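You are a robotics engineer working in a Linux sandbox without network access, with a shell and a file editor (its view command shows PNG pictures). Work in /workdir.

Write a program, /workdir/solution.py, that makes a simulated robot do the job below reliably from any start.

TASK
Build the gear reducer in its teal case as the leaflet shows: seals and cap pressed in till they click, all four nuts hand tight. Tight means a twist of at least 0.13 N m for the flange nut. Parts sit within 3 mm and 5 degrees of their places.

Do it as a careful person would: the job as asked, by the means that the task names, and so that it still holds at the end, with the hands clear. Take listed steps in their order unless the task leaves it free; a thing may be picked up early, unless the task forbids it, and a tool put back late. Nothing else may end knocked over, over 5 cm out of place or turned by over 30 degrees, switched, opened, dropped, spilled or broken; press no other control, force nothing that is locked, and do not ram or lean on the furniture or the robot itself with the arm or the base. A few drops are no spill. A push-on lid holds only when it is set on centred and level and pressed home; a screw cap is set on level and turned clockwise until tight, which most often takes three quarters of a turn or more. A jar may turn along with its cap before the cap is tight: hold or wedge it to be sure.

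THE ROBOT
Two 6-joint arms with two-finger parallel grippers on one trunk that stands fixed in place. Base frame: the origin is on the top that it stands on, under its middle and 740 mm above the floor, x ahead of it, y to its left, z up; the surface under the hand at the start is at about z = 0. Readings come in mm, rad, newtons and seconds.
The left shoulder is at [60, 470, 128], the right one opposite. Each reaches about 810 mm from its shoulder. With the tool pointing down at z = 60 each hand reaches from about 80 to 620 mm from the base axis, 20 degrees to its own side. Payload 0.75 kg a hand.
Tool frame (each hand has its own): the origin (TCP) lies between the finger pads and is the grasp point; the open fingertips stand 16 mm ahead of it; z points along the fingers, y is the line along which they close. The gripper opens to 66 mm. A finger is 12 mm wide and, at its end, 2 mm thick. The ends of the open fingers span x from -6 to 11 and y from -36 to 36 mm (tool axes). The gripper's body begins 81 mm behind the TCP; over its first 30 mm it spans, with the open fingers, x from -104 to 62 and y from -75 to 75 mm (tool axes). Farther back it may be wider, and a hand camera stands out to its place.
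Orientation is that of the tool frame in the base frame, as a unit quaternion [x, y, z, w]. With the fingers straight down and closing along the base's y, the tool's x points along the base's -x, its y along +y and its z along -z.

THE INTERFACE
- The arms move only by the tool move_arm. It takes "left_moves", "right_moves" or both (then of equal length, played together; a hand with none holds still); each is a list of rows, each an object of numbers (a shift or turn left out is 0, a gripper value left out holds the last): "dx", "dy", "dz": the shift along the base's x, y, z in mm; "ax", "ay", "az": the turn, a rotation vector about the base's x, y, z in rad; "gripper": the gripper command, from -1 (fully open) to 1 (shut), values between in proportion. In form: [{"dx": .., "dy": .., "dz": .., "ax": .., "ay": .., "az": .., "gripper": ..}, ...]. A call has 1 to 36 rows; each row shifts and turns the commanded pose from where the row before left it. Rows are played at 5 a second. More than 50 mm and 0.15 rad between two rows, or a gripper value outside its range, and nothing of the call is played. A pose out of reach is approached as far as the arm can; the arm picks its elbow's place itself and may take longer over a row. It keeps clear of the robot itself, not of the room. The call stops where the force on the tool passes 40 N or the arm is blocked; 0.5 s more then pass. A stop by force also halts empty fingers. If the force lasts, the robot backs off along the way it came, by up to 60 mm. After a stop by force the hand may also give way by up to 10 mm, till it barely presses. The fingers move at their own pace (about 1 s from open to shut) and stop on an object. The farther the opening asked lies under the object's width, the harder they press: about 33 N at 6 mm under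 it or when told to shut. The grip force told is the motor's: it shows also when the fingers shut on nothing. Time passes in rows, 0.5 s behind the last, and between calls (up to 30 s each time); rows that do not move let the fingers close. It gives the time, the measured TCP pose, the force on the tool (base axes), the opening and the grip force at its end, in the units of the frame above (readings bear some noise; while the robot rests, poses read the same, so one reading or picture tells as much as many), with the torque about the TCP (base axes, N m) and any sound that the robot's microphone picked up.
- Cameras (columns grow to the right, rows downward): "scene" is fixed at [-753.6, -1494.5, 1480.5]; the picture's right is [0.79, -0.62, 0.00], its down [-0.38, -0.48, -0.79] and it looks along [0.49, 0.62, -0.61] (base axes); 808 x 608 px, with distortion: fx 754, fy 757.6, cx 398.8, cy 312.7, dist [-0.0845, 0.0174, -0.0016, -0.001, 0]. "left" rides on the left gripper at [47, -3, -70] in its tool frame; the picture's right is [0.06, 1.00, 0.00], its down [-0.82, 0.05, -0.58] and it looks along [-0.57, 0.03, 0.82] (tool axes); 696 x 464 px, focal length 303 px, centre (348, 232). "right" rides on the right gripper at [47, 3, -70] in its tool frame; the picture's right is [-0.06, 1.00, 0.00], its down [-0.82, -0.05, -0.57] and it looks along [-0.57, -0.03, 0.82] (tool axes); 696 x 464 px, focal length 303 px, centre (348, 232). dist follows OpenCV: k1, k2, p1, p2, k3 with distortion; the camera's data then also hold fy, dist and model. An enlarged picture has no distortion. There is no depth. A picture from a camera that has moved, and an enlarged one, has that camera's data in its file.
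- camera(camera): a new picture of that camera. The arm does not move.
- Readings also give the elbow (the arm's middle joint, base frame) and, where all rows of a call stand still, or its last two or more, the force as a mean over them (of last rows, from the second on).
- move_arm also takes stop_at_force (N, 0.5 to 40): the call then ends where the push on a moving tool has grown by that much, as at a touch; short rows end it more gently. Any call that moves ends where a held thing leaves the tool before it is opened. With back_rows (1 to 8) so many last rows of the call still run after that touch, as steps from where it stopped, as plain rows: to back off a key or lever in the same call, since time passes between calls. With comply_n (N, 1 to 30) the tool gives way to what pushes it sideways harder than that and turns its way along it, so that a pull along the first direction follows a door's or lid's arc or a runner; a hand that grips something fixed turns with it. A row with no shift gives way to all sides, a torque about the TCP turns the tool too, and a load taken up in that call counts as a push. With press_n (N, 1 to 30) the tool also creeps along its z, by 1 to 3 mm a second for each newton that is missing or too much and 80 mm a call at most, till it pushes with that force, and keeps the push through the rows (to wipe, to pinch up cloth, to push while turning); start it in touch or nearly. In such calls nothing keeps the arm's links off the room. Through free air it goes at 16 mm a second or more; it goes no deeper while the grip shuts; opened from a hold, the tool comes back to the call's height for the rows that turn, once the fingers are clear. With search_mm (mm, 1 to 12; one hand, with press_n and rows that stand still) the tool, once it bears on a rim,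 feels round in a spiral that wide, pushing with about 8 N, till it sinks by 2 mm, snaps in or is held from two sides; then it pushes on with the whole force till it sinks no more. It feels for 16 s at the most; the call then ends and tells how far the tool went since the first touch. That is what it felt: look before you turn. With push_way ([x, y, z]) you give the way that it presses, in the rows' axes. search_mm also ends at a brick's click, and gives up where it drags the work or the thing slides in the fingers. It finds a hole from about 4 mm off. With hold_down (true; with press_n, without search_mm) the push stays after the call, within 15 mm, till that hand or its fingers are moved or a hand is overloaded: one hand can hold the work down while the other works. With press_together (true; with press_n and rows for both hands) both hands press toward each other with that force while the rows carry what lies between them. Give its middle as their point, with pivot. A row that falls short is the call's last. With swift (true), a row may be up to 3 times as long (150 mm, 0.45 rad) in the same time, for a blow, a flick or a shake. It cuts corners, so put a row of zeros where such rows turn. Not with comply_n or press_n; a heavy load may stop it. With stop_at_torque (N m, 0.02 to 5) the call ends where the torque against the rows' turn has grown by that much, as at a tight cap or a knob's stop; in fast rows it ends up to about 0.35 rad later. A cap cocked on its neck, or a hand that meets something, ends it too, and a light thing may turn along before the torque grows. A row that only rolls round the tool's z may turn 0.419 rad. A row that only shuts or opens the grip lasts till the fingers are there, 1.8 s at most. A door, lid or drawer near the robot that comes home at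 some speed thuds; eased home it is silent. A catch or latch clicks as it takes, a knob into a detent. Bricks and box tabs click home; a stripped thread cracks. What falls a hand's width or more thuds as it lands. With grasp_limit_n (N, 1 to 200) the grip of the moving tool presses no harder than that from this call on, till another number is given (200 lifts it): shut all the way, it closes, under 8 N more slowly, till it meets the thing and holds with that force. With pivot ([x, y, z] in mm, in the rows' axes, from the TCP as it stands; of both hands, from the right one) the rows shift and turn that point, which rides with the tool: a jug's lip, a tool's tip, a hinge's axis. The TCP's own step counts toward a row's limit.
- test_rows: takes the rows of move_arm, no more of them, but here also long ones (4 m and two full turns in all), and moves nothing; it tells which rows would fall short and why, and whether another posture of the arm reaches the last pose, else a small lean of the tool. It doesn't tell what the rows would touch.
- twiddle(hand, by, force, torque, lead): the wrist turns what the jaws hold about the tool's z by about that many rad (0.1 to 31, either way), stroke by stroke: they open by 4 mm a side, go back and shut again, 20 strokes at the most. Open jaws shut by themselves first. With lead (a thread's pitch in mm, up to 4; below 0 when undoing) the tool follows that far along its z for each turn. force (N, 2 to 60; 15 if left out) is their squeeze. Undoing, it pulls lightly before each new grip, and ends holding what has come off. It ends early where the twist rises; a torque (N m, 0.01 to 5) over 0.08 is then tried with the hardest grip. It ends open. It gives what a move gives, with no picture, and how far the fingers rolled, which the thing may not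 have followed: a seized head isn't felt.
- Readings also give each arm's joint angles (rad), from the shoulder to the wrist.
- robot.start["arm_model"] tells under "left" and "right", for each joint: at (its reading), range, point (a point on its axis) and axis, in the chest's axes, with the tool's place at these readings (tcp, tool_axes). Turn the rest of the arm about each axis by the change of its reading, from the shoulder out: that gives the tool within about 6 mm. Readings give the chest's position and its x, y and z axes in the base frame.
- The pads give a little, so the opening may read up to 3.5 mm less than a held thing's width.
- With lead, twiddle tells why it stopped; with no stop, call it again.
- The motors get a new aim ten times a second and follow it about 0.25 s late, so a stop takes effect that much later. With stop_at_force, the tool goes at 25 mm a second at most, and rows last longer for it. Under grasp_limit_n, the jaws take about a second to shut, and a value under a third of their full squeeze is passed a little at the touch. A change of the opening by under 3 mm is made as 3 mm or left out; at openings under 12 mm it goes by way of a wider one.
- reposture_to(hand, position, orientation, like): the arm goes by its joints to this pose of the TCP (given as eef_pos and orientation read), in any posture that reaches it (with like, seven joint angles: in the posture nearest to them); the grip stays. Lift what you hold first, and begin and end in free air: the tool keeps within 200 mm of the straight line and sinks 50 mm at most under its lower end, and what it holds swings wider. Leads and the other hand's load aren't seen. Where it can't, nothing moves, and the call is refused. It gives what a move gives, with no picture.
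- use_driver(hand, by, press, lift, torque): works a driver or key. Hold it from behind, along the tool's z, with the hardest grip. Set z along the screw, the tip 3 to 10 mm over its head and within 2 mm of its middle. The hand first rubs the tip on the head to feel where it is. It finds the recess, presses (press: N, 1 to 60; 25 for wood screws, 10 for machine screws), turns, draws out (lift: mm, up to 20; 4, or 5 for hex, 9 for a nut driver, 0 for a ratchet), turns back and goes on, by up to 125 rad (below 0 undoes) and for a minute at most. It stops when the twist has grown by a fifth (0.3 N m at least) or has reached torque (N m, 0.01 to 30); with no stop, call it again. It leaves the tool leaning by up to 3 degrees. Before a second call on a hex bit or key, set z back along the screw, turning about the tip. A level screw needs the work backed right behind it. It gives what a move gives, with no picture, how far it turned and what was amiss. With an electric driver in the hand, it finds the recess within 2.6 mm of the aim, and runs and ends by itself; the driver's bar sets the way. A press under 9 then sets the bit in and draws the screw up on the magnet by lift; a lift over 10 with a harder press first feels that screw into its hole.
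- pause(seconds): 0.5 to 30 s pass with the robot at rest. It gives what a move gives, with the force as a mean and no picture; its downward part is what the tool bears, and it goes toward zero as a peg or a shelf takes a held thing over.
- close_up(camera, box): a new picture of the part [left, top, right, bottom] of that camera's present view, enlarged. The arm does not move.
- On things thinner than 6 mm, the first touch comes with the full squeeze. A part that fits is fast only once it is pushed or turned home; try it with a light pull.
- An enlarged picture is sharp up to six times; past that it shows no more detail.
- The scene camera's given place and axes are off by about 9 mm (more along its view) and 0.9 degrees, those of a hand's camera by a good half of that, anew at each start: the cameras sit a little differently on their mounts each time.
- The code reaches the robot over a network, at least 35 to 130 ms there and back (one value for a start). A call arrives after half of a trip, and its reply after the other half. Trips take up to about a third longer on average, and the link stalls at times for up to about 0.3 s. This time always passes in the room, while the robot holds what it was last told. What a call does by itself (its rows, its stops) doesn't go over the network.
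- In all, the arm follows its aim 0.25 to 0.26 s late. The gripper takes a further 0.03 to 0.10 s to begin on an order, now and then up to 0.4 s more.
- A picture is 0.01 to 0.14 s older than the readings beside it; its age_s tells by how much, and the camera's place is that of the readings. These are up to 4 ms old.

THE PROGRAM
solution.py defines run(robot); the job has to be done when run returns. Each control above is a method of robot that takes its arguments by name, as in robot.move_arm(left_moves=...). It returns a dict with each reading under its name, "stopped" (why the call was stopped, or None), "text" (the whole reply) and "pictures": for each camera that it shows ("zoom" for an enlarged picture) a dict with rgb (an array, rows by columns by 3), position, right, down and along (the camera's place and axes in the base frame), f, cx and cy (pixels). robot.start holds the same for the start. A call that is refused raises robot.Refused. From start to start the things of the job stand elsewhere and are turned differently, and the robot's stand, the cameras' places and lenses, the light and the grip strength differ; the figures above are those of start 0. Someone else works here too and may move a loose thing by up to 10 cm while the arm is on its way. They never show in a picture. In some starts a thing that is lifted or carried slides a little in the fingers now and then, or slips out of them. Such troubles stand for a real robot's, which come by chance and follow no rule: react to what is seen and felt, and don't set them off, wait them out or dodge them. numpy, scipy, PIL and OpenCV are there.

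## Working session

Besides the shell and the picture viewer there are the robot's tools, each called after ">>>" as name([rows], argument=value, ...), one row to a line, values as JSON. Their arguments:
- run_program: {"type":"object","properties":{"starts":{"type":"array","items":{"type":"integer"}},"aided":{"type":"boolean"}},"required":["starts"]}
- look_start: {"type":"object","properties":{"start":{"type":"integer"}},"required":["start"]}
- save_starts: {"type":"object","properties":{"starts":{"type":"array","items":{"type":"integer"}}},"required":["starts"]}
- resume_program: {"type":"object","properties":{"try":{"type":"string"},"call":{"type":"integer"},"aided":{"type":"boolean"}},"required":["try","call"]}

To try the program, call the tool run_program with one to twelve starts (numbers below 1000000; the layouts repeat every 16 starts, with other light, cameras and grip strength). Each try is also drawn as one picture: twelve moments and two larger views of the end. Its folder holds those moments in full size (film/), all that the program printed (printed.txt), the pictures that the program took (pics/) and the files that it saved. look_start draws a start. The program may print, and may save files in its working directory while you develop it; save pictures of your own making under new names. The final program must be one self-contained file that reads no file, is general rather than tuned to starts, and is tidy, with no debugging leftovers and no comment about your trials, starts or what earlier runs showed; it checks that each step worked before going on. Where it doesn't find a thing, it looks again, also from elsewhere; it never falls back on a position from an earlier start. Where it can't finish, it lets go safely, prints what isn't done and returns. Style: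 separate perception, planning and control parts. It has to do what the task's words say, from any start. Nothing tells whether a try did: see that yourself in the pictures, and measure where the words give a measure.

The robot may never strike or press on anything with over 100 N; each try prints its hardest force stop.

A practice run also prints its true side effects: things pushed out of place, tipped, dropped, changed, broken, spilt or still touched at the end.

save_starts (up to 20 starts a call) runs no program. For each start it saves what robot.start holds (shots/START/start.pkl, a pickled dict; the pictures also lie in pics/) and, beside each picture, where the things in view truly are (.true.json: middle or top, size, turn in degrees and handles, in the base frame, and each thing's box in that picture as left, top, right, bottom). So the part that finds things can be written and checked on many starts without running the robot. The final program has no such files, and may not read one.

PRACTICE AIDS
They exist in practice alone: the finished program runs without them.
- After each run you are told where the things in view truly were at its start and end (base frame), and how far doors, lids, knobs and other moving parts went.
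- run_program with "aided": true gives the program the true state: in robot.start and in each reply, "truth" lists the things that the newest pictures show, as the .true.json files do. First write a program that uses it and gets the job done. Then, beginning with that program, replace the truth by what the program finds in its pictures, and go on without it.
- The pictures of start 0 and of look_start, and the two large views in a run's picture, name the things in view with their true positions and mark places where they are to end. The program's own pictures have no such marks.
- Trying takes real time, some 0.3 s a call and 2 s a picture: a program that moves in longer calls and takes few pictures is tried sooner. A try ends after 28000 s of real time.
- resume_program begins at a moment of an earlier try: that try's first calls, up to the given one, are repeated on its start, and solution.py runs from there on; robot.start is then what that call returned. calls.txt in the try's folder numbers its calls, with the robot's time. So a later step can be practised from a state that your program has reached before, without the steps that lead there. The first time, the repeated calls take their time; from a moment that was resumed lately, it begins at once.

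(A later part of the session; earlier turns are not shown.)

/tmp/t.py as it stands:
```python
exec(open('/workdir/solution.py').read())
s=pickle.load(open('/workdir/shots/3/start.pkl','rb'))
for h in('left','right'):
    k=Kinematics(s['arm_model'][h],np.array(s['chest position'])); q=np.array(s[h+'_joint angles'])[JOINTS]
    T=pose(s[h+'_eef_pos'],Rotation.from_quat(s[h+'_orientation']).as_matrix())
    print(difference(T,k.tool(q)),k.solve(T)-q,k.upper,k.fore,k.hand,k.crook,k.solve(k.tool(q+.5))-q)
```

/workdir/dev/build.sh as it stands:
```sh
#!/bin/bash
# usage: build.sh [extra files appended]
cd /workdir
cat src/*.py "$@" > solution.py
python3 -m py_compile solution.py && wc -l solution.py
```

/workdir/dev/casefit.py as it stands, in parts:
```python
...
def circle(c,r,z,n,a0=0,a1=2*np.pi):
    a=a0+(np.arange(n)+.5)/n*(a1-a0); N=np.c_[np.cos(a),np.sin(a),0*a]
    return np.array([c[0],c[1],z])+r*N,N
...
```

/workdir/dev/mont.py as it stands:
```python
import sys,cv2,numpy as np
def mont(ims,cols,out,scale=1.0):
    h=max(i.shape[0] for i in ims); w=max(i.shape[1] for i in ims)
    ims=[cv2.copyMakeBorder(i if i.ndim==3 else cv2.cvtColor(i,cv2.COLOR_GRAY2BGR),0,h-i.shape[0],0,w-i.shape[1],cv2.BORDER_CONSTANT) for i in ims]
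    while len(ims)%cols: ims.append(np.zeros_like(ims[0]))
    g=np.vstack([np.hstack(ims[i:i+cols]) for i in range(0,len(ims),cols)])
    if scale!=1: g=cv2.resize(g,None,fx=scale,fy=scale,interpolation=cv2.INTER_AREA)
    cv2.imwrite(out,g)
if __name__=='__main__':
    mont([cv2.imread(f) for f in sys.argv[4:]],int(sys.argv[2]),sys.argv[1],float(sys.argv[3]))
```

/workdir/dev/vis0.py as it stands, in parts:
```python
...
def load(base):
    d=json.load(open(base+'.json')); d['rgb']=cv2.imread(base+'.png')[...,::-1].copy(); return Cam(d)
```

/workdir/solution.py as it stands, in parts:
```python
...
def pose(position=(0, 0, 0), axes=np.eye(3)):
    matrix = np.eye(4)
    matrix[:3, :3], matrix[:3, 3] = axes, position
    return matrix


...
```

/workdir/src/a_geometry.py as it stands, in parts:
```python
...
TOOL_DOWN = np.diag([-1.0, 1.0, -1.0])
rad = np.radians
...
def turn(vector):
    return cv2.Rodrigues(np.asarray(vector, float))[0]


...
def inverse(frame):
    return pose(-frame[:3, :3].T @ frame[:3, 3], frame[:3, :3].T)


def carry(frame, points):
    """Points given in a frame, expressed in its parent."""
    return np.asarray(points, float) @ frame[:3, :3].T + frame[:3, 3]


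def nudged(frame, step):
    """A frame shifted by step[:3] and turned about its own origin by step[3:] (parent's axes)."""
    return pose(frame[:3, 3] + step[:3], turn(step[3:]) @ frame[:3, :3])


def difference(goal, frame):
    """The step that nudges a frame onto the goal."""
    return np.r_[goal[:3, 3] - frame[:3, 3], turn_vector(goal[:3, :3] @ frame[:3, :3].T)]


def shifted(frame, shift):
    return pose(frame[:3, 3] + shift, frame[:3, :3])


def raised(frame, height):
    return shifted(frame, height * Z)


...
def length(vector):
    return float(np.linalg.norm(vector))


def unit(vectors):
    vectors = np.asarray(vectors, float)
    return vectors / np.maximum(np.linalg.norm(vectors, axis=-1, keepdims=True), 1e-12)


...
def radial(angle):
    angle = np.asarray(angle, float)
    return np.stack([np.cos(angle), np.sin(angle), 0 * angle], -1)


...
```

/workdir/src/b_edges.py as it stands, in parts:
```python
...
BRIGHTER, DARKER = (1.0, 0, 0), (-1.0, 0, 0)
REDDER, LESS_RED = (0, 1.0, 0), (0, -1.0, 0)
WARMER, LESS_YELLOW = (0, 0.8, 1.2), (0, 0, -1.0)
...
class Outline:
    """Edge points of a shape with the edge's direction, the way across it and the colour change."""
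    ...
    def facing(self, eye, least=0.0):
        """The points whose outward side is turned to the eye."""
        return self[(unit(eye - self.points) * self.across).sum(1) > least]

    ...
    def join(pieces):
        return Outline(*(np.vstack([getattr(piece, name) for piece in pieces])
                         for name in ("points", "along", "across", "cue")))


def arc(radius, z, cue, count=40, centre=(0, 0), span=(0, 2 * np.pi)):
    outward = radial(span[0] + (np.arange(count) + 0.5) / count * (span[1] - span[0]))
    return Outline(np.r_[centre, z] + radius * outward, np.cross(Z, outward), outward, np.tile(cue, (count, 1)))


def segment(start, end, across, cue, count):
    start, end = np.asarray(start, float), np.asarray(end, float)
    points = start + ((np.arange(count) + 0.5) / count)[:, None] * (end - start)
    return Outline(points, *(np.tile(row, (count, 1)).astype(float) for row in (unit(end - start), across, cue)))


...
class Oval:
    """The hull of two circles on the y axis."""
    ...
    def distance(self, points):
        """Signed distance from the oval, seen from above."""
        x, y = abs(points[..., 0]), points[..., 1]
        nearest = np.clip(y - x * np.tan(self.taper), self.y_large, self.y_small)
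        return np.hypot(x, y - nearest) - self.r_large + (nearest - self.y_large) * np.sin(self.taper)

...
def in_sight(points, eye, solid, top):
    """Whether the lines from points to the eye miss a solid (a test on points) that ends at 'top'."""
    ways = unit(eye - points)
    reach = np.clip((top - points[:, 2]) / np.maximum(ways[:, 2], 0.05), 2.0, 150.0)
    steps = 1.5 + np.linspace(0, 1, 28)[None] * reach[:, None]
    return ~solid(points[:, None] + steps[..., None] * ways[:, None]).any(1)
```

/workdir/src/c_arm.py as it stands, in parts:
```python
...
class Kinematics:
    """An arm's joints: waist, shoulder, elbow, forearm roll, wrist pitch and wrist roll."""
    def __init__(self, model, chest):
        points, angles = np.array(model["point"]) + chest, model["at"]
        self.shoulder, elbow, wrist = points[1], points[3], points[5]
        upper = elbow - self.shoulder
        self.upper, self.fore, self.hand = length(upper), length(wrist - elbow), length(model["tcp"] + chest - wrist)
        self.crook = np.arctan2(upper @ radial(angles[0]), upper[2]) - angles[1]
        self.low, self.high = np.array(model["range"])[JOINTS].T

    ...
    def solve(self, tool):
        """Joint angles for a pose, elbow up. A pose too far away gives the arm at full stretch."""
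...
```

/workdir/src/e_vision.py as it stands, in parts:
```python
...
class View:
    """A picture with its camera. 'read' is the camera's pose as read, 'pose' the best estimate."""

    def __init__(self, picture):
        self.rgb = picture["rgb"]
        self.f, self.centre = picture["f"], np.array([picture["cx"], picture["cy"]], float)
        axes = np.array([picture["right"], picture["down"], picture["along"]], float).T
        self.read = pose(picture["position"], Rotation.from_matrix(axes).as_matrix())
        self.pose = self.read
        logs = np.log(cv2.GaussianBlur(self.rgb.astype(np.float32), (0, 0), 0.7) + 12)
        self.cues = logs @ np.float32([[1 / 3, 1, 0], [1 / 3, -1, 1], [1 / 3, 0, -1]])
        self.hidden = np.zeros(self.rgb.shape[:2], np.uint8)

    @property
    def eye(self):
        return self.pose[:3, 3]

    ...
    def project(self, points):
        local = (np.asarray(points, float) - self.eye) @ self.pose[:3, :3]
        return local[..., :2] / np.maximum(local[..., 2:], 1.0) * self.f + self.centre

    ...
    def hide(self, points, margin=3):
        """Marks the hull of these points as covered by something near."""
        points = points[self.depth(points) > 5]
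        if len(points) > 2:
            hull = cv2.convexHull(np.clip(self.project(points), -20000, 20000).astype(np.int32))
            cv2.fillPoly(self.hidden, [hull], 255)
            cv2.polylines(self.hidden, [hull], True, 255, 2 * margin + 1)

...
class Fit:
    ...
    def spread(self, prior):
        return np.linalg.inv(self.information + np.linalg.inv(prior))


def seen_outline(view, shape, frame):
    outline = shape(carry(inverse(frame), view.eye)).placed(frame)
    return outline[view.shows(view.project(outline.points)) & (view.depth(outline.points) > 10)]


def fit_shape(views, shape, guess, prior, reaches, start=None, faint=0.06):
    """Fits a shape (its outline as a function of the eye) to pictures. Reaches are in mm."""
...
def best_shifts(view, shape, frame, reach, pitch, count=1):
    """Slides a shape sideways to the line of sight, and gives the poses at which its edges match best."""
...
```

```bash
cd /workdir; sed -i 's/np.arctan2(upper @ radial(angles\[0\]), upper\[2\])/np.arctan2(upper @ radial(heading(wrist - self.shoulder)), upper[2])/' src/c_arm.py; dev/build.sh dev/exp_play.py; python3 /tmp/t.py; cat > dev/an_play.py <<'EOF'
exec(open('/workdir/solution.py').read())
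np.set_printoptions(precision=1,suppress=True,linewidth=200)
import sys
try:
    import matplotlib; matplotlib.use('Agg'); import matplotlib.pyplot as plt
except Exception as e: print(e); plt=None
for st in(1,3):
  D=pickle.load(open(f'/workdir/runs/008_start{st}/log.pkl','rb'))
  for h in('right',):
    k=Kinematics(D['model'][h],np.array(D['chest']))
    for e in D['log'][:(64 if st==1 else 24)]:
        r=e['r'];T=pose(r[h+'_eef_pos'],Rotation.from_quat(r[h+'_orientation']).as_matrix())
        qc=k.solve(e['cmd'][h]); q=k.solve(T)
        if e['tag']=='far': q0=qc
        print(e['tag'],r['clock'],(qc-q0)*1000,(qc-q)*1000,(T-e['cmd'][h])[:3,3],r[h+'_wrist_force'])
EOF
python3 dev/an_play.py
```

```text
473 solution.py
[ 2.31084897e-01 -8.65706525e+02 -1.58264621e-01  2.76090042e-02
  8.06318566e-04 -4.10473312e-03] [-2.17145527e+00  1.90440294e-03 -2.76334159e-03 -5.67612375e-04
  1.56702190e-03 -2.16765721e+00] 305.90045766556153 299.9980166601106 199.8238474256764 0.19589356198103758 [0.5 0.5 0.5 0.5 0.5 0.5]
[ 0.05665404 -0.06922048 -0.37589546  0.00078572  0.00086516 -0.00158611] [-0.0007513   0.0004202   0.00079995  0.00090839 -0.00045076  0.0010215 ] 305.9093166283106 299.92980845524505 199.80703190828896 0.19611901731946565 [0.5 0.5 0.5 0.5 0.5 0.5]
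No module named 'matplotlib'
far 2.2 [0. 0. 0. 0. 0. 0.] [ -0.2   2.1 -11.9   1.    7.2  -6.1] [-0.6 -0.7 -2.6] [-2.7, -3.3, -2.0]
wait 3.0 [0. 0. 0. 0. 0. 0.] [ 0.  -1.5 -7.  -0.8  6.7 -4. ] [ 0.   0.2 -2.8] [-3.2, -3.4, -2.3]
wait 5.7 [0. 0. 0. 0. 0. 0.] [-0.3 -3.3 -2.9 -0.8  4.4 -4.3] [ 0.2  0.6 -2.4] [-2.8, -3.3, -1.1]
ramp 6.5 [-20. -20.  30. -40. -40. -40.] [ -4.2 -22.2  -5.8  -3.2   9.1  -4.5] [ -0.1   3.4 -12.1] [2.7, 2.4, 1.0]
ramp 7.5 [ 0.  0.  0. -0.  0.  0.] [-0.2 -3.1 -7.9  3.9  4.9  0.5] [ 0.3 -0.7 -3.8] [-3.4, -2.1, -1.4]
ramp 8.2 [ 20.  20. -30.  40.  40.  40.] [  3.1   7.6 -19.6   4.1  12.3   0.4] [ 0.4 -2.8 -2.4] [-3.6, -3.5, -2.3]
ramp 9.1 [ 16.  16. -24.  32.  32.  32.] [ -1.1   2.1 -10.3  -3.9   6.8   0.4] [-1.4  0.4 -2.1] [0.6, 0.4, 0.7]
ramp 9.8 [ 12.  12. -18.  24.  24.  24.] [-2.9 -4.2 -3.1 -2.1  1.9 -4.8] [-1.2  1.3 -2.9] [1.2, 1.8, 1.3]
ramp 10.6 [  8.   8. -12.  16.  16.  16.] [-1.4 -7.7 -0.5 -8.2  0.2  3.1] [-1.2  2.  -3.7] [2.3, 2.6, 1.5]
ramp 11.4 [ 4.  4. -6.  8.  8.  8.] [ -1.  -11.2   0.6  -4.5  -2.    0.2] [-0.6  1.3 -5. ] [1.2, 1.6, 1.4]
ramp 12.1 [ 0.  0.  0. -0.  0.  0.] [ -2.4 -16.9  -0.9  -2.7   1.6  -2.1] [-0.2  2.1 -8.2] [3.5, 2.8, 1.8]
ramp 12.9 [-4. -4.  6. -8. -8. -8.] [ -0.6 -19.5  -4.2  -6.1   1.7  -4.1] [ -0.4   1.7 -10.4] [4.0, 2.7, 1.6]
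ramp 13.8 [ -8.  -8.  12. -16. -16. -16.] [ -1.1 -22.7  -6.2  -4.3   3.3   1.7] [ -0.2   1.7 -12.5] [3.9, 3.0, 1.4]
ramp 14.6 [-12. -12.  18. -24. -24. -24.] [ -0.8 -28.    0.8  -7.7  -4.    0.7] [ -0.4   2.2 -12.9] [2.2, 2.4, 0.9]
ramp 15.3 [-16. -16.  24. -32. -32. -32.] [ -3.  -29.8  -0.1  -1.9   0.2  -5.4] [  0.2   2.7 -14. ] [4.5, 4.2, 1.1]
ramp 16.1 [-20. -20.  30. -40. -40. -40.] [  0.6 -26.2  -4.   -8.8   3.    4.8] [  0.2   2.1 -13.5] [4.3, 3.7, 1.4]
ramp 16.9 [-16. -16.  24. -32. -32. -32.] [  4.4 -21.9 -10.8  -3.    5.8   1.8] [  1.3  -0.7 -13.5] [-1.2, -0.3, -1.1]
ramp 17.6 [-12. -12.  18. -24. -24. -24.] [  4.2 -16.9 -16.6   2.4  11.4   5.7] [  1.8  -1.7 -12.9] [0.4, 0.1, -0.9]
ramp 18.5 [ -8.  -8.  12. -16. -16. -16.] [  3.4 -13.3 -21.5  -1.2  16.7   0.5] [  1.   -0.9 -12.7] [0.6, 0.5, -1.4]
ramp 19.3 [-4. -4.  6. -8. -8. -8.] [  3.   -6.9 -25.   -0.8  12.    4.1] [ -0.5  -2.2 -10.7] [-0.9, -1.8, -2.0]
ramp 20.0 [ 0.  0.  0. -0.  0.  0.] [  0.9  -3.9 -25.3   4.5  14.3   5.3] [-0.3 -2.1 -9.4] [-2.4, -2.3, -1.6]
ramp 20.8 [ 4.  4. -6.  8.  8.  8.] [  2.1  -0.  -23.5   5.3  13.2   0.1] [ 0.1 -2.7 -7. ] [-3.0, -2.6, -2.8]
ramp 21.6 [  8.   8. -12.  16.  16.  16.] [  2.4   3.3 -17.1  -0.4  13.4   3.7] [ 0.2 -1.2 -3.6] [-2.7, -2.5, -1.6]
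ramp 22.4 [ 12.  12. -18.  24.  24.  24.] [  2.7   5.3 -15.9  -0.2   8.7   4.9] [-0.3 -2.  -2.3] [-3.9, -3.1, -2.1]
rand 23.2 [ 26.1  18.9 -14.1 -25.3 -12.5   0.8] [  0.4   7.  -14.5  -5.    6.2  -2.8] [-2.  -0.8 -1.1] [-2.8, -1.9, -0.6]
rand 23.9 [  8.2  20.9  -2.6  27.3 -13.3   7. ] [-4.5  6.1 -1.8  1.1  5.6  2. ] [-1.1  1.6  2.3] [1.4, 0.9, 1.5]
rand 24.7 [-20.2  -4.2  -3.2  10.8   4.3   7.1] [ -8.4 -20.9  -2.8  -0.2  10.1  -2.7] [ -0.5   4.9 -10.6] [0.1, 0.3, -0.2]
rand 25.5 [26.9 15.6  5.3 -6.3 29.2 39.2] [  2.4   2.7 -12.4  -6.1  22.1   2.4] [ 1.2  1.4 -2.5] [1.3, 0.9, 0.9]
rand 26.2 [-25.8   7.9   8.6  13.9 -23.7 -13.2] [-3.3 -8.6 -5.7 -1.   2.4 -3.3] [-1.2  1.2 -5.7] [0.1, 0.1, 0.3]
rand 27.0 [ 31.7  26.4  12.7 -44.1   1.   13.7] [ 4.7  4.  -4.1 -5.2  9.5  5.4] [ 1.4 -0.2  0.6] [-1.6, -2.1, -0.9]
rand 27.8 [  1.   40.    3.8 -12.7  -7.6 -21.8] [ -3.2   9.6 -14.1  -0.7   7.5  -6.3] [-2.4 -0.   0.3] [-0.9, 0.2, 0.3]
rand 28.5 [ -5.7  31.5  -8.7 -14.7   5.   20.6] [ -3.2  -2.6 -20.4  -2.8  12.9   6.8] [-2.3  0.7 -7.3] [-3.0, -2.0, -1.6]
far 29.9 [0. 0. 0. 0. 0. 0.] [ -5.4  23.7 -50.6  -0.6  25.   -7.7] [-4.1  0.8 -2. ] [-5.1, -4.0, -2.5]
wait 30.6 [0. 0. 0. 0. 0. 0.] [ -4.5  18.1 -41.4  -2.5  22.   -7.1] [-3.3  1.2 -2.3] [-6.4, -3.8, -2.7]
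wait 33.4 [0. 0. 0. 0. 0. 0.] [ -3.9  15.7 -36.3  -2.5  19.2  -6.5] [-2.9  1.1 -2.1] [-5.1, -4.1, -1.5]
ramp 34.3 [-20. -20.  30. -40. -40. -40.] [ -4.3  -0.9 -24.9 -10.2  13.   -7.7] [-3.1  3.1 -7.9] [1.8, 1.5, 1.4]
ramp 35.0 [ 0.  0.  0. -0.  0. -0.] [  1.4  14.2 -40.4  -3.1  22.8   3.1] [-1.1 -1.  -4.1] [-5.1, -2.8, -1.9]
ramp 35.9 [ 20.  20. -30.  40.  40.  40.] [ -1.9  15.9 -40.   -0.6  22.7  -3.4] [-1.8  0.1 -3. ] [-5.7, -4.0, -2.0]
ramp 36.9 [ 16.  16. -24.  32.  32.  32.] [ -5.3  10.5 -31.1  -2.1  19.5  -9.2] [-2.5  2.2 -3.3] [-3.0, -0.9, -0.9]
ramp 37.6 [ 12.  12. -18.  24.  24.  24.] [ -4.9   4.8 -22.2  -9.3  12.   -2.5] [-3.3  3.1 -3.8] [1.9, 1.2, 2.0]
ramp 38.4 [  8.   8. -12.  16.  16.  16.] [ -4.4   5.2 -32.4  -9.4  19.5  -3.9] [-3.   3.  -6.6] [3.3, 2.7, 1.6]
ramp 39.1 [ 4.  4. -6.  8.  8.  8.] [ -2.6  -2.2 -23.1  -9.4   9.2  -1.8] [-2.9  1.9 -7.9] [3.0, 2.0, 0.9]
ramp 39.9 [ 0.  0.  0. -0.  0. -0.] [ -2.8  -8.6 -17.8  -7.6   7.8  -2. ] [-2.2  2.1 -9.9] [2.8, 2.2, 0.7]
ramp 40.7 [-4. -4.  6. -8. -8. -8.] [ -3.6 -12.  -12.6  -8.5   2.1  -5.4] [ -2.8   2.5 -10.2] [-0.7, -0.4, -0.4]
ramp 41.4 [ -8.  -8.  12. -16. -16. -16.] [ -4.3 -11.7 -29.8  -8.9  17.2  -8.6] [ -2.6   3.1 -15.2] [6.7, 4.0, 1.9]
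ramp 42.2 [-12. -12.  18. -24. -24. -24.] [ -3.4 -16.  -29.8  -8.5  15.4  -5.8] [ -2.5   2.5 -17.5] [4.4, 2.1, 1.2]
ramp 43.0 [-16. -16.  24. -32. -32. -32.] [ -2.4 -19.  -31.6  -9.5  16.5  -5.8] [ -2.2   2.3 -19.7] [3.2, 3.2, 1.0]
ramp 43.7 [-20. -20.  30. -40. -40. -40.] [ -1.4 -23.9 -25.9 -10.   14.2  -7.6] [ -1.5   2.2 -20.8] [7.8, 4.6, 1.0]
ramp 44.5 [-16. -16.  24. -32. -32. -32.] [  1.8 -17.5 -36.8   1.4  21.8  -1.7] [  0.5  -1.2 -20.4] [0.7, 0.1, -1.3]
ramp 45.2 [-12. -12.  18. -24. -24. -24.] [  2.8 -13.8 -39.1   1.9  21.9   0.2] [  0.5  -2.  -19. ] [-0.5, -1.6, -2.0]
ramp 46.0 [ -8.  -8.  12. -16. -16. -16.] [  4.  -11.8 -33.9   1.5  20.7   4.2] [  1.3  -2.2 -16.4] [-2.3, -1.8, -2.6]
ramp 46.8 [-4. -4.  6. -8. -8. -8.] [  3.6  -5.  -43.2  -2.   26.1   5.6] [  0.4  -1.6 -15.4] [-1.6, -1.7, -1.6]
ramp 47.5 [ 0.  0.  0. -0.  0. -0.] [  2.5  -0.8 -49.4  -2.5  34.2  -2. ] [  0.5  -0.7 -14.9] [0.9, 0.9, 0.0]
ramp 48.3 [ 4.  4. -6.  8.  8.  8.] [  3.3   3.8 -54.8  -1.4  32.6  -0.4] [ -0.1  -1.9 -14. ] [-3.9, -3.1, -2.2]
ramp 49.3 [  8.   8. -12.  16.  16.  16.] [  3.9   5.4 -33.   -1.4  17.5   2.3] [ 0.2 -2.1 -6.7] [-5.7, -3.1, -2.1]
ramp 50.0 [ 12.  12. -18.  24.  24.  24.] [  4.5   5.7 -20.6  -0.1  10.7   3.2] [ 0.8 -2.4 -2.9] [-6.5, -4.9, -2.3]
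rand 50.9 [ -3.3 -21.5  17.5 -25.6 -14.3  12.4] [ -3.7 -31.6  12.1  -5.2  -8.9  -2.8] [ -0.8   3.2 -13.6] [2.7, 2.8, 1.3]
rand 51.6 [ 13.9 -15.2  28.4  14.5  16.9  23.3] [  3.1 -19.3 -10.5   3.5  10.9  -0.1] [  2.5  -1.  -13.4] [1.2, 1.8, 0.0]
rand 52.4 [-28.5   5.2 -11.4 -20.6 -20.9   5.4] [ -2.2  -4.  -23.1  -7.7   0.7  -1.3] [-3.8  0.7 -9. ] [-4.4, -3.3, -1.5]
rand 53.4 [-47.3  24.6   6.8   8.5   7.4   7.7] [ -3.   11.5 -15.5  -0.3  18.2   1.9] [-0.   2.   1.7] [1.0, 1.1, 1.1]
rand 54.2 [ -5.8   1.7 -17.  -10.2  -0.2 -29.7] [  4.8 -11.6 -23.3  -6.4  10.1  -0.7] [  0.3  -1.5 -13.2] [-3.8, -2.9, -1.9]
rand 55.0 [-10.6  -4.7  36.3  -1.    1.7 -29.7] [ -0.5 -13.3 -31.6  -3.3  23.   -0.7] [ -0.3   0.9 -16.4] [5.6, 3.6, 1.5]
rand 55.7 [ 12.3  -3.  -29.5  20.6 -38.7  -4.8] [  8.2 -14.2 -41.6  -3.8  10.    5.8] [  0.   -4.7 -20.3] [-2.5, -1.6, -1.6]
rand 56.5 [ -9.5  27.8   7.   -9.5 -38.9 -26.2] [ 2.4  7.7 -8.1 -8.7 14.8 -1. ] [1.1 1.2 1.9] [0.3, 0.9, 1.4]
far 2.0 [0. 0. 0. 0. 0. 0.] [  3.9  16.7 -27.2  -2.6   9.5  -2.8] [-2.3 -3.9 -0.4] [-3.6, -2.9, -1.0]
wait 2.8 [0. 0. 0. 0. 0. 0.] [  1.8   9.8 -17.9  -2.6   7.1  -4.2] [-1.7 -2.  -0.8] [-3.6, -2.5, -1.7]
wait 5.6 [0. 0. 0. 0. 0. 0.] [  0.8   9.6 -16.5  -1.8   7.8  -5.2] [-1.6 -1.5 -0.5] [-3.5, -2.1, -0.6]
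ramp 6.4 [-20. -20.  30. -40. -40. -40.] [ -6.6 -11.1  -9.4  -5.4   6.8  -4.1] [-2.5  3.3 -8.1] [2.9, 3.0, 1.4]
ramp 7.2 [ 0.  0. -0. -0.  0.  0.] [ -0.1   9.3 -25.2   5.5  13.5   5. ] [-1.2 -2.6 -3.2] [-2.9, -3.6, -1.7]
ramp 8.0 [ 20.  20. -30.  40.  40.  40.] [  2.1  12.  -19.8   5.    9.8   7.5] [-0.4 -3.2 -0.3] [-4.5, -3.0, -1.8]
ramp 8.8 [ 16.  16. -24.  32.  32.  32.] [ -1.7   6.9 -11.8  -4.8   1.7  -0.5] [-2.9 -0.4 -0.2] [-2.0, -1.1, -0.7]
ramp 9.7 [ 12.  12. -18.  24.  24.  24.] [ -3.9   2.7 -11.8  -3.2  11.   -8.2] [-1.9  1.6 -2.3] [1.5, 1.6, 2.0]
ramp 10.5 [  8.   8. -12.  16.  16.  16.] [-5.2 -1.1 -7.2 -0.5  8.  -6.6] [-1.5  2.1 -2.7] [1.4, 1.4, 1.2]
ramp 11.3 [ 4.  4. -6.  8.  8.  8.] [-3.4 -6.  -6.8 -2.4 10.2 -5.8] [-0.6  2.3 -4.8] [2.5, 2.3, 1.4]
ramp 12.1 [ 0.  0. -0. -0.  0.  0.] [-2.5 -9.7 -6.8 -4.8  5.6 -2.3] [-1.1  1.9 -6.6] [2.3, 2.8, 1.5]
ramp 12.9 [-4. -4.  6. -8. -8. -8.] [ -5.8 -13.3  -3.2  -2.   -0.8  -7.3] [-2.   2.4 -7.2] [0.8, 1.7, 0.7]
ramp 13.7 [ -8.  -8.  12. -16. -16. -16.] [ -4.5 -16.5  -6.8  -3.1   5.9  -3.5] [-1.1  2.7 -9.8] [2.6, 2.9, 2.0]
ramp 14.5 [-12. -12.  18. -24. -24. -24.] [ -3.6 -18.9  -5.4  -5.1   4.9  -6.5] [ -0.9   2.8 -10.5] [3.5, 2.6, 1.5]
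ramp 15.3 [-16. -16.  24. -32. -32. -32.] [ -4.4 -24.2  -7.4  -3.4   9.   -2.5] [ -0.4   3.4 -13.6] [3.9, 3.6, 0.4]
ramp 16.1 [-20. -20.  30. -40. -40. -40.] [ -1.6 -27.2  -8.1  -9.5   6.1  -3.8] [ -0.7   2.9 -15.3] [4.5, 3.2, 1.4]
ramp 16.9 [-16. -16.  24. -32. -32. -32.] [  1.9 -23.4 -13.4  -1.5  13.7   3.7] [  1.6   0.7 -15. ] [3.8, 2.1, 0.1]
ramp 17.7 [-12. -12.  18. -24. -24. -24.] [  2.8 -17.9 -21.    0.8  13.    1.6] [  0.8  -1.3 -14.7] [0.4, 0.6, -1.2]
ramp 18.5 [ -8.  -8.  12. -16. -16. -16.] [  2.3 -14.7 -24.8  -0.1  18.7   5. ] [  0.7  -0.8 -14.3] [1.3, 0.3, -0.9]
ramp 19.3 [-4. -4.  6. -8. -8. -8.] [  2.2  -9.9 -25.    1.8  16.    0.7] [  0.3  -1.6 -12.1] [-1.6, -1.4, -1.0]
ramp 20.1 [ 0.  0. -0. -0.  0.  0.] [  1.3  -6.5 -24.6   2.7  16.9   3.7] [  0.2  -1.4 -10.4] [-1.2, -2.7, -2.4]
ramp 21.0 [ 4.  4. -6.  8.  8.  8.] [  0.1  -1.  -20.3   3.4  11.8  -1.9] [-0.5 -1.5 -6.5] [-3.1, -2.1, -1.1]
ramp 21.8 [  8.   8. -12.  16.  16.  16.] [ -1.7   1.1 -22.8   6.9  18.    0.1] [-0.1 -0.9 -6.3] [-0.8, -1.4, -1.2]
ramp 22.6 [ 12.  12. -18.  24.  24.  24.] [  1.8   6.  -16.2   4.2   8.6  -2.1] [-0.1 -2.4 -2.1] [-4.1, -2.4, -2.6]
```

```bash
cd /workdir; cat > src/d_shapes.py <<'EOF'

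# ======================================================================================
# GEOMETRY: the case and the hand
# ======================================================================================

# The case's frame lies on the table under the layshaft, with y towards the input shaft.
OUTPUT, LAY, INPUT = -58.0, 0.0, 48.0
PLATE_TOP, FLOOR, RIM, STUD_TOP = 8.07, 23.87, 67.2, 103.0
PLATE = np.array([[-83.4, -134.3, 0], [83.4, -134.3, 0], [83.4, 108, 0], [-83.4, 108, 0]])
INSIDE, OUTSIDE = Oval(-57.73, 51.36, 47.77, 37.08), Oval(-57.73, 57.72, 47.77, 44.4)
STUDS = np.array([[-63.65, -57.57], [63.65, -57.57], [-51, 44.06], [51, 44.06]])
POCKETS = {OUTPUT: 24.37, LAY: 18.12, INPUT: 18.12}


def from_studs(points):
    return np.linalg.norm(points[..., None, :2] - STUDS, axis=-1).min(-1)


def in_case_wall(points):
    studs = from_studs(points)
    wall = (INSIDE.distance(points) > 0) & (OUTSIDE.distance(points) < 0) | (studs < 11)
    return wall & (points[..., 2] < RIM - 0.5) | (studs < 5) & (points[..., 2] < STUD_TOP)


def plate_outline(eye):
    pieces = []
    for start, end in zip(PLATE, np.roll(PLATE, -1, 0)):
        outward, count = np.cross(unit(end - start), Z), int(length(end - start) / 6)
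        pieces += [segment(start + PLATE_TOP * Z, end + PLATE_TOP * Z, outward, WARMER, count),
                   segment(start, end, outward, BRIGHTER, count // 2).facing(eye, 0.25)]
    return Outline.join(pieces)


def rim_outline():
    outside = OUTSIDE.outline(RIM, LESS_RED)
    pieces = [INSIDE.outline(RIM, REDDER), outside[from_studs(outside.points) > 18]]
    for stud in STUDS:
        outward = 0 if stud[0] > 0 else np.pi
        pieces.append(arc(11.12, RIM, LESS_RED, 8, stud, (outward - 1.4, outward + 1.4)))
    return Outline.join(pieces)


def empty_case(eye):
    pockets = [arc(radius, FLOOR, REDDER, 36, (0, y)) for y, radius in POCKETS.items()]
    outline = Outline.join(pockets + [rim_outline(), plate_outline(eye)])
    return outline[in_sight(outline.points, eye, in_case_wall, STUD_TOP)]


# A finger in the tool's frame, with y counted from its pad: the corners of its tip and of its root.
TIP = 16.0
FINGER = np.array([[8.3, 0, TIP], [-1.7, 0, TIP], [8.3, 1.57, TIP], [-15.7, 3.94, -20], [13.6, 22.3, -20]])


def finger_outline(opening):
    pieces = []
    for side in (1, -1):
        near, far, back, far_root, near_root = (FINGER + opening / 2 * Y) * (1, side, 1)
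        pieces += [segment(near, far, -side * Y, BRIGHTER, 14),
                   segment(far + 0.05 * (far_root - far), far_root, -side * Y, BRIGHTER, 20),
                   segment(back + 0.03 * (near_root - back), back + 0.6 * (near_root - back), X + Z, BRIGHTER, 20),
                   segment(near + 0.5 * side * Y, near + 1.3 * side * Y, X + Z, BRIGHTER, 3)]
    return Outline.join(pieces)


def finger_hulls(opening):
    """Corners of the two fingers as far back as the camera sees them."""
    corners = np.vstack([FINGER, [[-1.7, 1.6, TIP], [11, 0, -45], [17, 40, -50], [-24, 4, -45], [-26, 42, -50]]])
    return [(corners + opening / 2 * Y) * (1, side, 1) for side in (1, -1)]
EOF
cat > src/f_calibration.py <<'EOF'

# ======================================================================================
# PERCEPTION: calibration
# ======================================================================================


class Calibration:
    """One Gaussian over each arm's reading errors, its camera's mount and the case's pose.

    An arm has 27 numbers: six joint offsets, a shift and a turn of the tool, a shift that grows
    with the tool's place, and a shift and a turn of the camera on the tool.
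    """
    ARM = np.r_[rad([0.8, 0.4, 0.4, 2.5, 1.8, 1.5]), [4.0] * 3, rad([0.3] * 3), [0.004] * 9, [5.0] * 3, rad([0.4] * 3)]
    CASE = np.r_[60.0, 60.0, 0.05, rad([0.02, 0.02, 20.0])]
    SPANS = {"left": slice(0, 27), "right": slice(27, 54)}
    MIDDLE = np.array([330.0, 0.0, 170.0])

    def __init__(self, arms):
        self.arms = arms
        self.scale = np.r_[self.ARM, self.ARM, self.CASE]
        self.state, self.covariance = np.zeros(60), np.diag(self.scale ** 2)
        self.rough_case = np.eye(4)

    def _numbers(self, side, state):
        return (self.state if state is None else state)[self.SPANS[side]]

    def case(self, state=None):
        return nudged(self.rough_case, (self.state if state is None else state)[54:])

    def tool(self, side, read, state=None):
        """Where a tool truly is when it is read at this pose."""
        arm, numbers = self.arms[side], self._numbers(side, state)
        q = arm.solve(read)
        step = difference(arm.tool(q + numbers[:6]), arm.tool(q)) + numbers[6:12]
        step[:3] += numbers[12:21].reshape(3, 3) @ (read[:3, 3] - self.MIDDLE)
        return nudged(read, step)

    def reading_for(self, side, tool):
        """What the tool's pose will read when it truly is at this pose."""
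        read = tool
        for _ in range(3):
            read = nudged(read, difference(tool, self.tool(side, read)))
        return read

    def mount(self, view, state=None):
        return nudged(inverse(view.tool_read) @ view.read, self._numbers(view.side, state)[21:])

    def camera(self, view, state=None):
        return self.tool(view.side, view.tool_read, state) @ self.mount(view, state)

    def place(self, view):
        """Gives a hand camera's view the best known poses, and marks what its fingers cover."""
        view.tool, view.pose = self.tool(view.side, view.tool_read), self.camera(view)
        view.hidden[:] = 0
        for corners in finger_hulls(view.opening):
            view.hide(carry(view.tool, corners), int(view.f / 60))
        return view

    def learn_case(self, view, fit):
        assumed = view.pose
        return self._learn(lambda state: assumed @ inverse(self.camera(view, state)) @ self.case(state),
                           fit, spread(0.2, 0.06))

    def learn_fingers(self, view, fit):
        assumed = view.pose
        return self._learn(lambda state: assumed @ inverse(self.mount(view, state)), fit, spread(0.3, 0.1))

    def _learn(self, predict, fit, floor):
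        """An iterated Kalman step. A fit that is far off the prediction is left out."""
        noise = fit.spread(spread(50, 20)) + floor
        state = self.state
        for _ in range(2):
            expected = predict(state)
            slopes = np.array([difference(predict(state + 0.01 * size * axis), expected) / (0.01 * size)
                               for size, axis in zip(self.scale, np.eye(60))]).T
            miss = difference(fit.pose, expected) + slopes @ (state - self.state)
            weight = np.linalg.inv(slopes @ self.covariance @ slopes.T + noise)
            gain = self.covariance @ slopes.T @ weight
            state = self.state + gain @ miss
        if miss @ weight @ miss > 45:
            return False
        self.state, self.covariance = state, self.covariance - gain @ slopes @ self.covariance
        return True
EOF
python3 - <<'EOF'
import re
p='/workdir/src/e_vision.py'; s=open(p).read()
s=s.replace('''    """A picture with its camera. 'read' is the camera's pose as read, 'pose' the best estimate."""

    def __init__(self, picture):
''','''    """A picture with its camera. 'read' is the camera's pose as read, 'pose' the best estimate."""

    def __init__(self, picture, side=None, tool_read=None, opening=None):
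        self.side, self.tool_read, self.tool, self.opening = side, tool_read, tool_read, opening
''')
open(p,'w').write(s)
EOF
cat > dev/lib.py <<'EOF'
import sys,pickle,time,glob,json; sys.path.insert(0,'/workdir/dev')
for f in sorted(glob.glob('/workdir/src/*.py')): exec(compile(open(f).read(),f,'exec'))
from mont import mont
np.set_printoptions(precision=2,suppress=True,linewidth=200)
def draw(v,shape,F,col=(0,255,255),im=None,k=1):
    if im is None: im=cv2.resize(v.rgb[...,::-1],None,fx=k,fy=k,interpolation=cv2.INTER_CUBIC)
    for u in v.project(seen_outline(v,shape,F).points): cv2.circle(im,tuple((((u+.5)*k-.5)*16).astype(int)),14,col,-1,cv2.LINE_AA,4)
    return im
def oldview(e):
    h=e['hand']; r=e['r']
    return View(e['pic'],h,pose(r[h+'_eef_pos'],Rotation.from_quat(r[h+'_orientation']).as_matrix()),r[h+'_gripper_width'])
def deg(d): return np.r_[d[:3],np.degrees(d[3:])]
EOF
cat > dev/t_cal.py <<'EOF'
exec(open('/workdir/dev/lib.py').read())
def calibrate(st,O,verbose=False):
    D=pickle.load(open(f'/workdir/runs/007_start{st}/log.pkl','rb'))
    C=Calibration({h:Kinematics(D['model'][h],np.array([0,0,128.])) for h in('left','right')}); C.rough_case=pose(O)
    seen=set()
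    for e in D['log']:
        h=e['hand']
        if e['tag']=='finger' and e['r'][h+'_gripper_width']>30:
            v=C.place(oldview(e)); v.hidden[:]=0; sh=lambda eye:finger_outline(v.opening)
            starts=[v.tool] if (h,'f') in seen else [S for dz in(-8,0,8) for S in best_shifts(v,sh,shifted(v.tool,v.pose[:3,2]*dz),14,1)]
            f=max((fit_shape(v,sh,S,spread(6,.4),[4,3,2,1,.5,.5],faint=.15) for S in starts),key=lambda f:f.matched); seen.add((h,'f'))
            ok=C.learn_fingers(v,f)
            if verbose: print(h,'finger',f.matched,ok,deg(difference(f.pose,v.tool)),deg(C.state[C.SPANS[h]][21:]))
        if e['tag']=='case':
            v=C.place(oldview(e)); F=C.case(); tcp=v.tool[:3,3]; fits=[]; t0=time.time()
            for w in ([np.zeros(3)] if h in seen else [np.zeros(3),[.06,0,0],[-.06,0,0],[0,.06,0],[0,-.06,0]]):
                G=pose(tcp)@pose(axes=turn(w))@pose(-tcp)@F
                for S in best_shifts(v,empty_case,G,20,2,2): fits.append(fit_shape(v,empty_case,S,spread(10,3),[5,4,3,2,1.5,1,1]))
            f=max(fits,key=lambda f:f.matched); seen.add(h); t1=time.time()
            ok=f.share>.4 and C.learn_case(v,f)
            if verbose: print(h,f.matched,round(f.share,2),ok,deg(difference(f.pose,F)),round(t1-t0,2),round(time.time()-t1,2))
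    return C
if __name__=='__main__':
    C=calibrate(1,[415,-12,0],True); pickle.dump((C.state,C.covariance,C.rough_case),open('/workdir/dev/cal1.pkl','wb')); print(C.case(),deg(C.state[21:27]),deg(C.state[48:54]))
    C=calibrate(6,[365,-12,0]); pickle.dump((C.state,C.covariance,C.rough_case),open('/workdir/dev/cal6.pkl','wb')); print(C.case())
    C=calibrate(3,[415,-12,0]); pickle.dump((C.state,C.covariance,C.rough_case),open('/workdir/dev/cal3.pkl','wb')); print(C.case())
EOF
python3 dev/t_cal.py
```

```text
right finger 92 True [ 8.76  3.2  -4.79  0.21  0.27 -0.24] [ 8.43  4.   -4.72  0.23  0.02 -0.27]
right finger 103 True [-0.03  0.19 -0.07 -0.09  0.12  0.11] [ 8.54  3.92 -4.72  0.21 -0.02 -0.25]
right finger 98 True [ 0.43  0.38 -0.4  -0.03  0.15  0.03] [ 8.73  3.99 -4.78  0.25 -0.04 -0.23]
right 251 0.73 True [-19.24 -11.94  -1.72   0.22   5.27  -1.41] 0.48 0.03
right 211 0.78 True [ 0.83 -0.71 -0.52 -0.12 -0.22 -0.03] 0.09 0.03
right 222 0.73 True [ 0.28 -0.14 -0.64  0.07 -0.09  0.06] 0.09 0.03
right 236 0.77 True [ 0.26  0.62 -0.35  0.13 -0.15 -0.05] 0.09 0.03
right 135 0.68 True [ 0.52  0.79 -0.69  0.17 -0.57  0.1 ] 0.09 0.03
right 260 0.83 True [-0.64 -0.    0.08 -0.07 -0.02  0.  ] 0.1 0.03
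right 251 0.79 True [0.07 0.11 0.6  0.08 0.06 0.03] 0.09 0.03
right 137 0.73 True [-0.35 -0.15 -1.18  0.07  0.52  0.02] 0.09 0.03
right 54 0.55 True [ 0.21  0.11  0.36 -0.12  0.14  0.04] 0.08 0.03
right 85 0.59 True [ 2.03  1.39 -0.7  -0.02 -0.09 -0.08] 0.09 0.03
right 147 0.65 True [-2.89 -2.88  1.96 -0.07  0.28  0.08] 0.09 0.03
right 222 0.74 True [ 1.53 -2.26  0.72 -0.38  0.13  0.12] 0.09 0.03
right 165 0.62 True [ 0.02  0.88 -0.44  0.21 -0.04 -0.19] 0.09 0.03
right 175 0.73 True [ 1.13 -0.51 -0.55  0.29 -0.09  0.1 ] 0.09 0.03
right 139 0.77 True [ 1.04  0.26 -0.42  0.04 -0.1  -0.05] 0.09 0.03
right 198 0.75 True [ 0.12  0.04 -0.03  0.03 -0.06 -0.03] 0.1 0.03
left finger 82 True [ 1.32  0.74 -4.22 -0.14  0.01 -0.18] [ 0.39 -1.49 -4.21  0.01 -0.   -0.11]
left finger 109 True [ 0.   -0.01 -0.08 -0.29  0.07 -0.13] [ 0.31 -1.67 -4.29 -0.1   0.06 -0.15]
left finger 107 True [-0.    0.11 -0.02 -0.13  0.07 -0.12] [ 0.25 -1.76 -4.31 -0.14  0.08 -0.18]
left 212 0.69 True [-9.1  12.52  0.23  1.53 -2.62 -0.31] 0.52 0.03
left 178 0.76 True [ 0.46  0.48 -0.03  0.73 -0.07 -0.03] 0.1 0.03
left 141 0.65 True [ 0.45  0.27 -0.11  0.44 -0.18  0.12] 0.09 0.03
left 225 0.7 True [-0.26  0.46 -0.02  0.34 -0.01  0.01] 0.1 0.03
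left 136 0.63 True [ 0.13 -0.96 -0.44 -0.29 -0.11 -0.3 ] 0.1 0.03
left 173 0.68 True [-0.29 -0.39 -0.44  0.2  -0.04 -0.09] 0.11 0.03
left 184 0.68 True [-0.18  1.65 -0.56  0.45 -0.03 -0.11] 0.1 0.03
left 117 0.72 True [-0.52  0.15 -0.14 -0.15  0.62 -0.16] 0.1 0.03
left 75 0.61 True [ 0.07 -0.3  -0.34 -0.13 -0.11 -0.31] 0.09 0.03
left 111 0.53 True [-2.13  0.56  1.   -0.08  0.05 -0.13] 0.1 0.03
left 153 0.62 True [-1.24  1.92  1.49 -0.15  0.2  -0.49] 0.1 0.03
left 161 0.51 True [-0.72 -3.47 -2.26 -0.45  0.38  0.24] 0.1 0.03
left 129 0.48 True [ 0.45  0.91  0.42  0.12 -0.04 -0.09] 0.1 0.03
left 176 0.74 True [ 0.37 -0.07 -0.59 -0.38 -0.23 -0.23] 0.1 0.03
left 75 0.57 True [-0.04  0.25 -0.14 -0.1   0.02  0.12] 0.09 0.03
left 168 0.79 True [-0.17  0.23  0.23  0.18  0.01 -0.02] 0.1 0.03
[[  1.    -0.01   0.   414.15]
 [  0.01   1.    -0.   -14.26]
 [ -0.     0.     1.     0.  ]
 [  0.     0.     0.     1.  ]] [ 0.48 -1.84 -3.94 -0.12 -0.14 -0.18] [ 8.95  4.06 -4.59  0.26 -0.31 -0.21]
[[  1.    -0.01   0.   361.54]
 [  0.01   1.    -0.    -7.99]
 [ -0.     0.     1.    -0.  ]
 [  0.     0.     0.     1.  ]]
[[  1.    -0.    -0.   407.82]
 [  0.     1.    -0.   -11.65]
 [  0.     0.     1.     0.  ]
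 [  0.     0.     0.     1.  ]]
```

```bash
cd /workdir; cat > src/k_hand.py <<'EOF'

# ======================================================================================
# CONTROL: the arms
# ======================================================================================

ROW_KEYS = ("dx", "dy", "dz", "ax", "ay", "az")
WIDEST = 66.0
# Half the play that friction leaves between each joint and its command.
PLAY = np.array([3.5, 14.0, 8.0, 4.0, 4.0, 3.5]) / 1000


class Link:
    """The robot with its newest readings."""

    def __init__(self, robot):
        self.robot, self.readings = robot, robot.start

    def call(self, name, **arguments):
        self.readings = getattr(self.robot, name)(**arguments)
        return self.readings

    def picture(self, camera, box=None):
        reply = self.robot.camera(camera=camera) if box is None else self.robot.close_up(camera=camera, box=box)
        return reply["pictures"][camera if box is None else "zoom"]


class Hand:
    """An arm with its gripper and camera. Its goals are true poses of the tool."""

    def __init__(self, link, side, calibration):
        self.link, self.side, self.calibration = link, side, calibration
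        self.arm = calibration.arms[side]
        self.aim = self.read
        self.slack, self.sag = np.zeros(6), np.zeros(6)
        self.camera = View(link.readings["pictures"][side], side, self.read, self.opening)

    def _reading(self, name):
        return self.link.readings[f"{self.side}_{name}"]

    @property
    def read(self):
        return pose(self._reading("eef_pos"), Rotation.from_quat(self._reading("orientation")).as_matrix())

    @property
    def tool(self):
        return self.calibration.tool(self.side, self.read)

    @property
    def opening(self):
        return self._reading("gripper_width")

    @property
    def force(self):
        return np.array(self._reading("wrist_force"))

    # ---- pictures

    def look(self, points=None):
        """A picture, enlarged to hold these points if any are given."""
        box = None
        if points is not None:
            camera, size = self.camera, np.array(self.camera.rgb.shape[1::-1])
            camera.pose = self.tool @ self.calibration.mount(camera)
            pixels = np.clip(camera.project(points), 0, size)
            half = size / 2 * np.clip((np.ptp(pixels, axis=0) / size).max(), 1 / 6, 1)
            middle = np.clip((pixels.min(0) + pixels.max(0)) / 2, half, size - half)
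            box = [int(edge) for edge in np.r_[middle - half, middle + half]]
        return self.calibration.place(View(self.link.picture(self.side, box), self.side, self.read, self.opening))

    # ---- motions

    def _joint_path(self, goals, pace, curved):
        """Joint angles, row by row, from the present pose through the goals."""
        path, start = [], self.read
        for goal in goals:
            end = self.calibration.reading_for(self.side, goal)
            step, q_start, q_end = difference(end, start), self.arm.solve(start), self.arm.solve(end)
            if curved:
                probe = [self.arm.tool(q) for q in np.linspace(q_start, q_end, 9)]
                step = 8 * np.max([[length(d[:3]), 0, 0, length(d[3:]), 0, 0] for d in map(difference, probe[1:], probe)], 0)
            count = int(np.ceil(max(length(step[:3]) / pace, length(step[3:]) / 0.14, 1e-6)))
            shares = np.arange(1, count + 1) / count
            path += [q_start + share * (q_end - q_start) if curved else self.arm.solve(nudged(start, share * step))
                     for share in shares]
            start = end
        return path

    def _rows(self, path):
        """Rows that lead the joints along a path, allowing for their play and sag."""
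        rows, anchor = [], self.arm.solve(self.read)
        for q in path:
            moving = abs(q - anchor) > 0.15 * PLAY
            self.slack = np.where(moving, np.sign(q - anchor) * PLAY, self.slack)
            anchor = np.where(moving, q, anchor)
            rows += self._rows_to(nudged(self.arm.tool(q + self.slack), self.sag))
        return rows

    def _rows_to(self, aim):
        step, self.aim = difference(aim, self.aim), aim
        count = int(np.ceil(max(length(step[:3]) / 49.5, length(step[3:]) / 0.148, 1e-6)))
        return [dict(zip(ROW_KEYS, map(float, step / count))) for _ in range(count)]

    def play(self, rows, **options):
        """Plays rows. Gives why they were stopped, or None."""
        for first in range(0, len(rows), 36):
            stopped = self.link.call("move_arm", **{f"{self.side}_moves": rows[first:first + 36]}, **options)["stopped"]
            if stopped:
                self.aim = self.read
                return stopped
        return None

    def move(self, *goals, pace=45.0, curved=False, opening=None, rest=0, free=True, **options):
        """Moves through the goals. In free air the miss at the end corrects the next move."""
        rows = self._rows(self._joint_path(goals, pace, curved)) + [{"dz": 0.0}] * rest
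        if opening is not None:
            rows[0]["gripper"] = self._grip_value(opening)
        stopped = self.play(rows, **options)
        if free and not stopped:
            self.sag = difference(self.aim, self.arm.tool(self.arm.solve(self.read) + self.slack))
        return stopped

    def settle(self, goal, point=None, sideways=0.5, upward=1.5, tries=6):
        """Moves in free air until a point that rides on the tool is where the goal puts it."""
        local = np.zeros(3) if point is None else carry(inverse(goal), point)
        for _ in range(tries):
            tool = self.tool
            miss = carry(goal, local) - carry(tool, local)
            twist = difference(goal, tool)[3:]
            if length(miss[:2]) < sideways and abs(miss[2]) < upward and length(twist) < rad(1.0):
                return True
            miss[2] *= abs(miss[2]) > 0.7 * upward
            axes = goal[:3, :3] if length(twist) > rad(0.7) else tool[:3, :3]
            self.move(pose(carry(tool, local) + miss - axes @ local, axes))
        return False

    @staticmethod
    def _grip_value(opening):
        return float(np.clip(1 - 2 * opening / WIDEST, -1, 1))

    def grip(self, opening, **options):
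        """Sets the fingers and waits for them."""
        self.play([{"gripper": self._grip_value(opening)}], **options)
        return self.opening
EOF
cat > dev/exp_settle.py <<'EOF'

import pickle
np.set_printoptions(precision=1,suppress=True,linewidth=200)
def run(robot):
    link=Link(robot); r=robot.start
    C=Calibration({h:Kinematics(r['arm_model'][h],np.array(r['chest position'])) for h in('left','right')})
    H={h:Hand(link,h,C) for h in C.arms}; log=[]
    rng=np.random.default_rng(0)
    H['left'].move(pose([330,330,250],TOOL_DOWN),curved=True)
    h=H['right']; mv=h.move
    def move(*g,**k):
        s=mv(*g,**k); log.append(dict(tag=tag,goal=G,sub=g[-1],read=h.read,aim=h.aim,slack=h.slack.copy(),sag=h.sag.copy())); return s
    h.move=move
    for i in range(14):
        a=rng.uniform(0,1.1); d=rng.uniform(330,550); G=pose(np.array([60,-470,rng.uniform(135,160)])+d*radial(a),turn(Z*(a+rng.uniform(-1,1)))@TOOL_DOWN)
        tag='far'; h.move(raised(G,50),curved=True); tag='down'; h.move(raised(G,8)); tag='settle'; ok=h.settle(G,tries=7)
        tag='ins'; h.move(raised(G,-10),pace=5); tag='up'; h.move(raised(G,5),pace=10);  tag='up'; h.move(raised(G,50))
    pickle.dump(dict(log=log,model=robot.start['arm_model']),open('log.pkl','wb'))
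EOF
dev/build.sh dev/exp_settle.py
```

```text
761 solution.py
```

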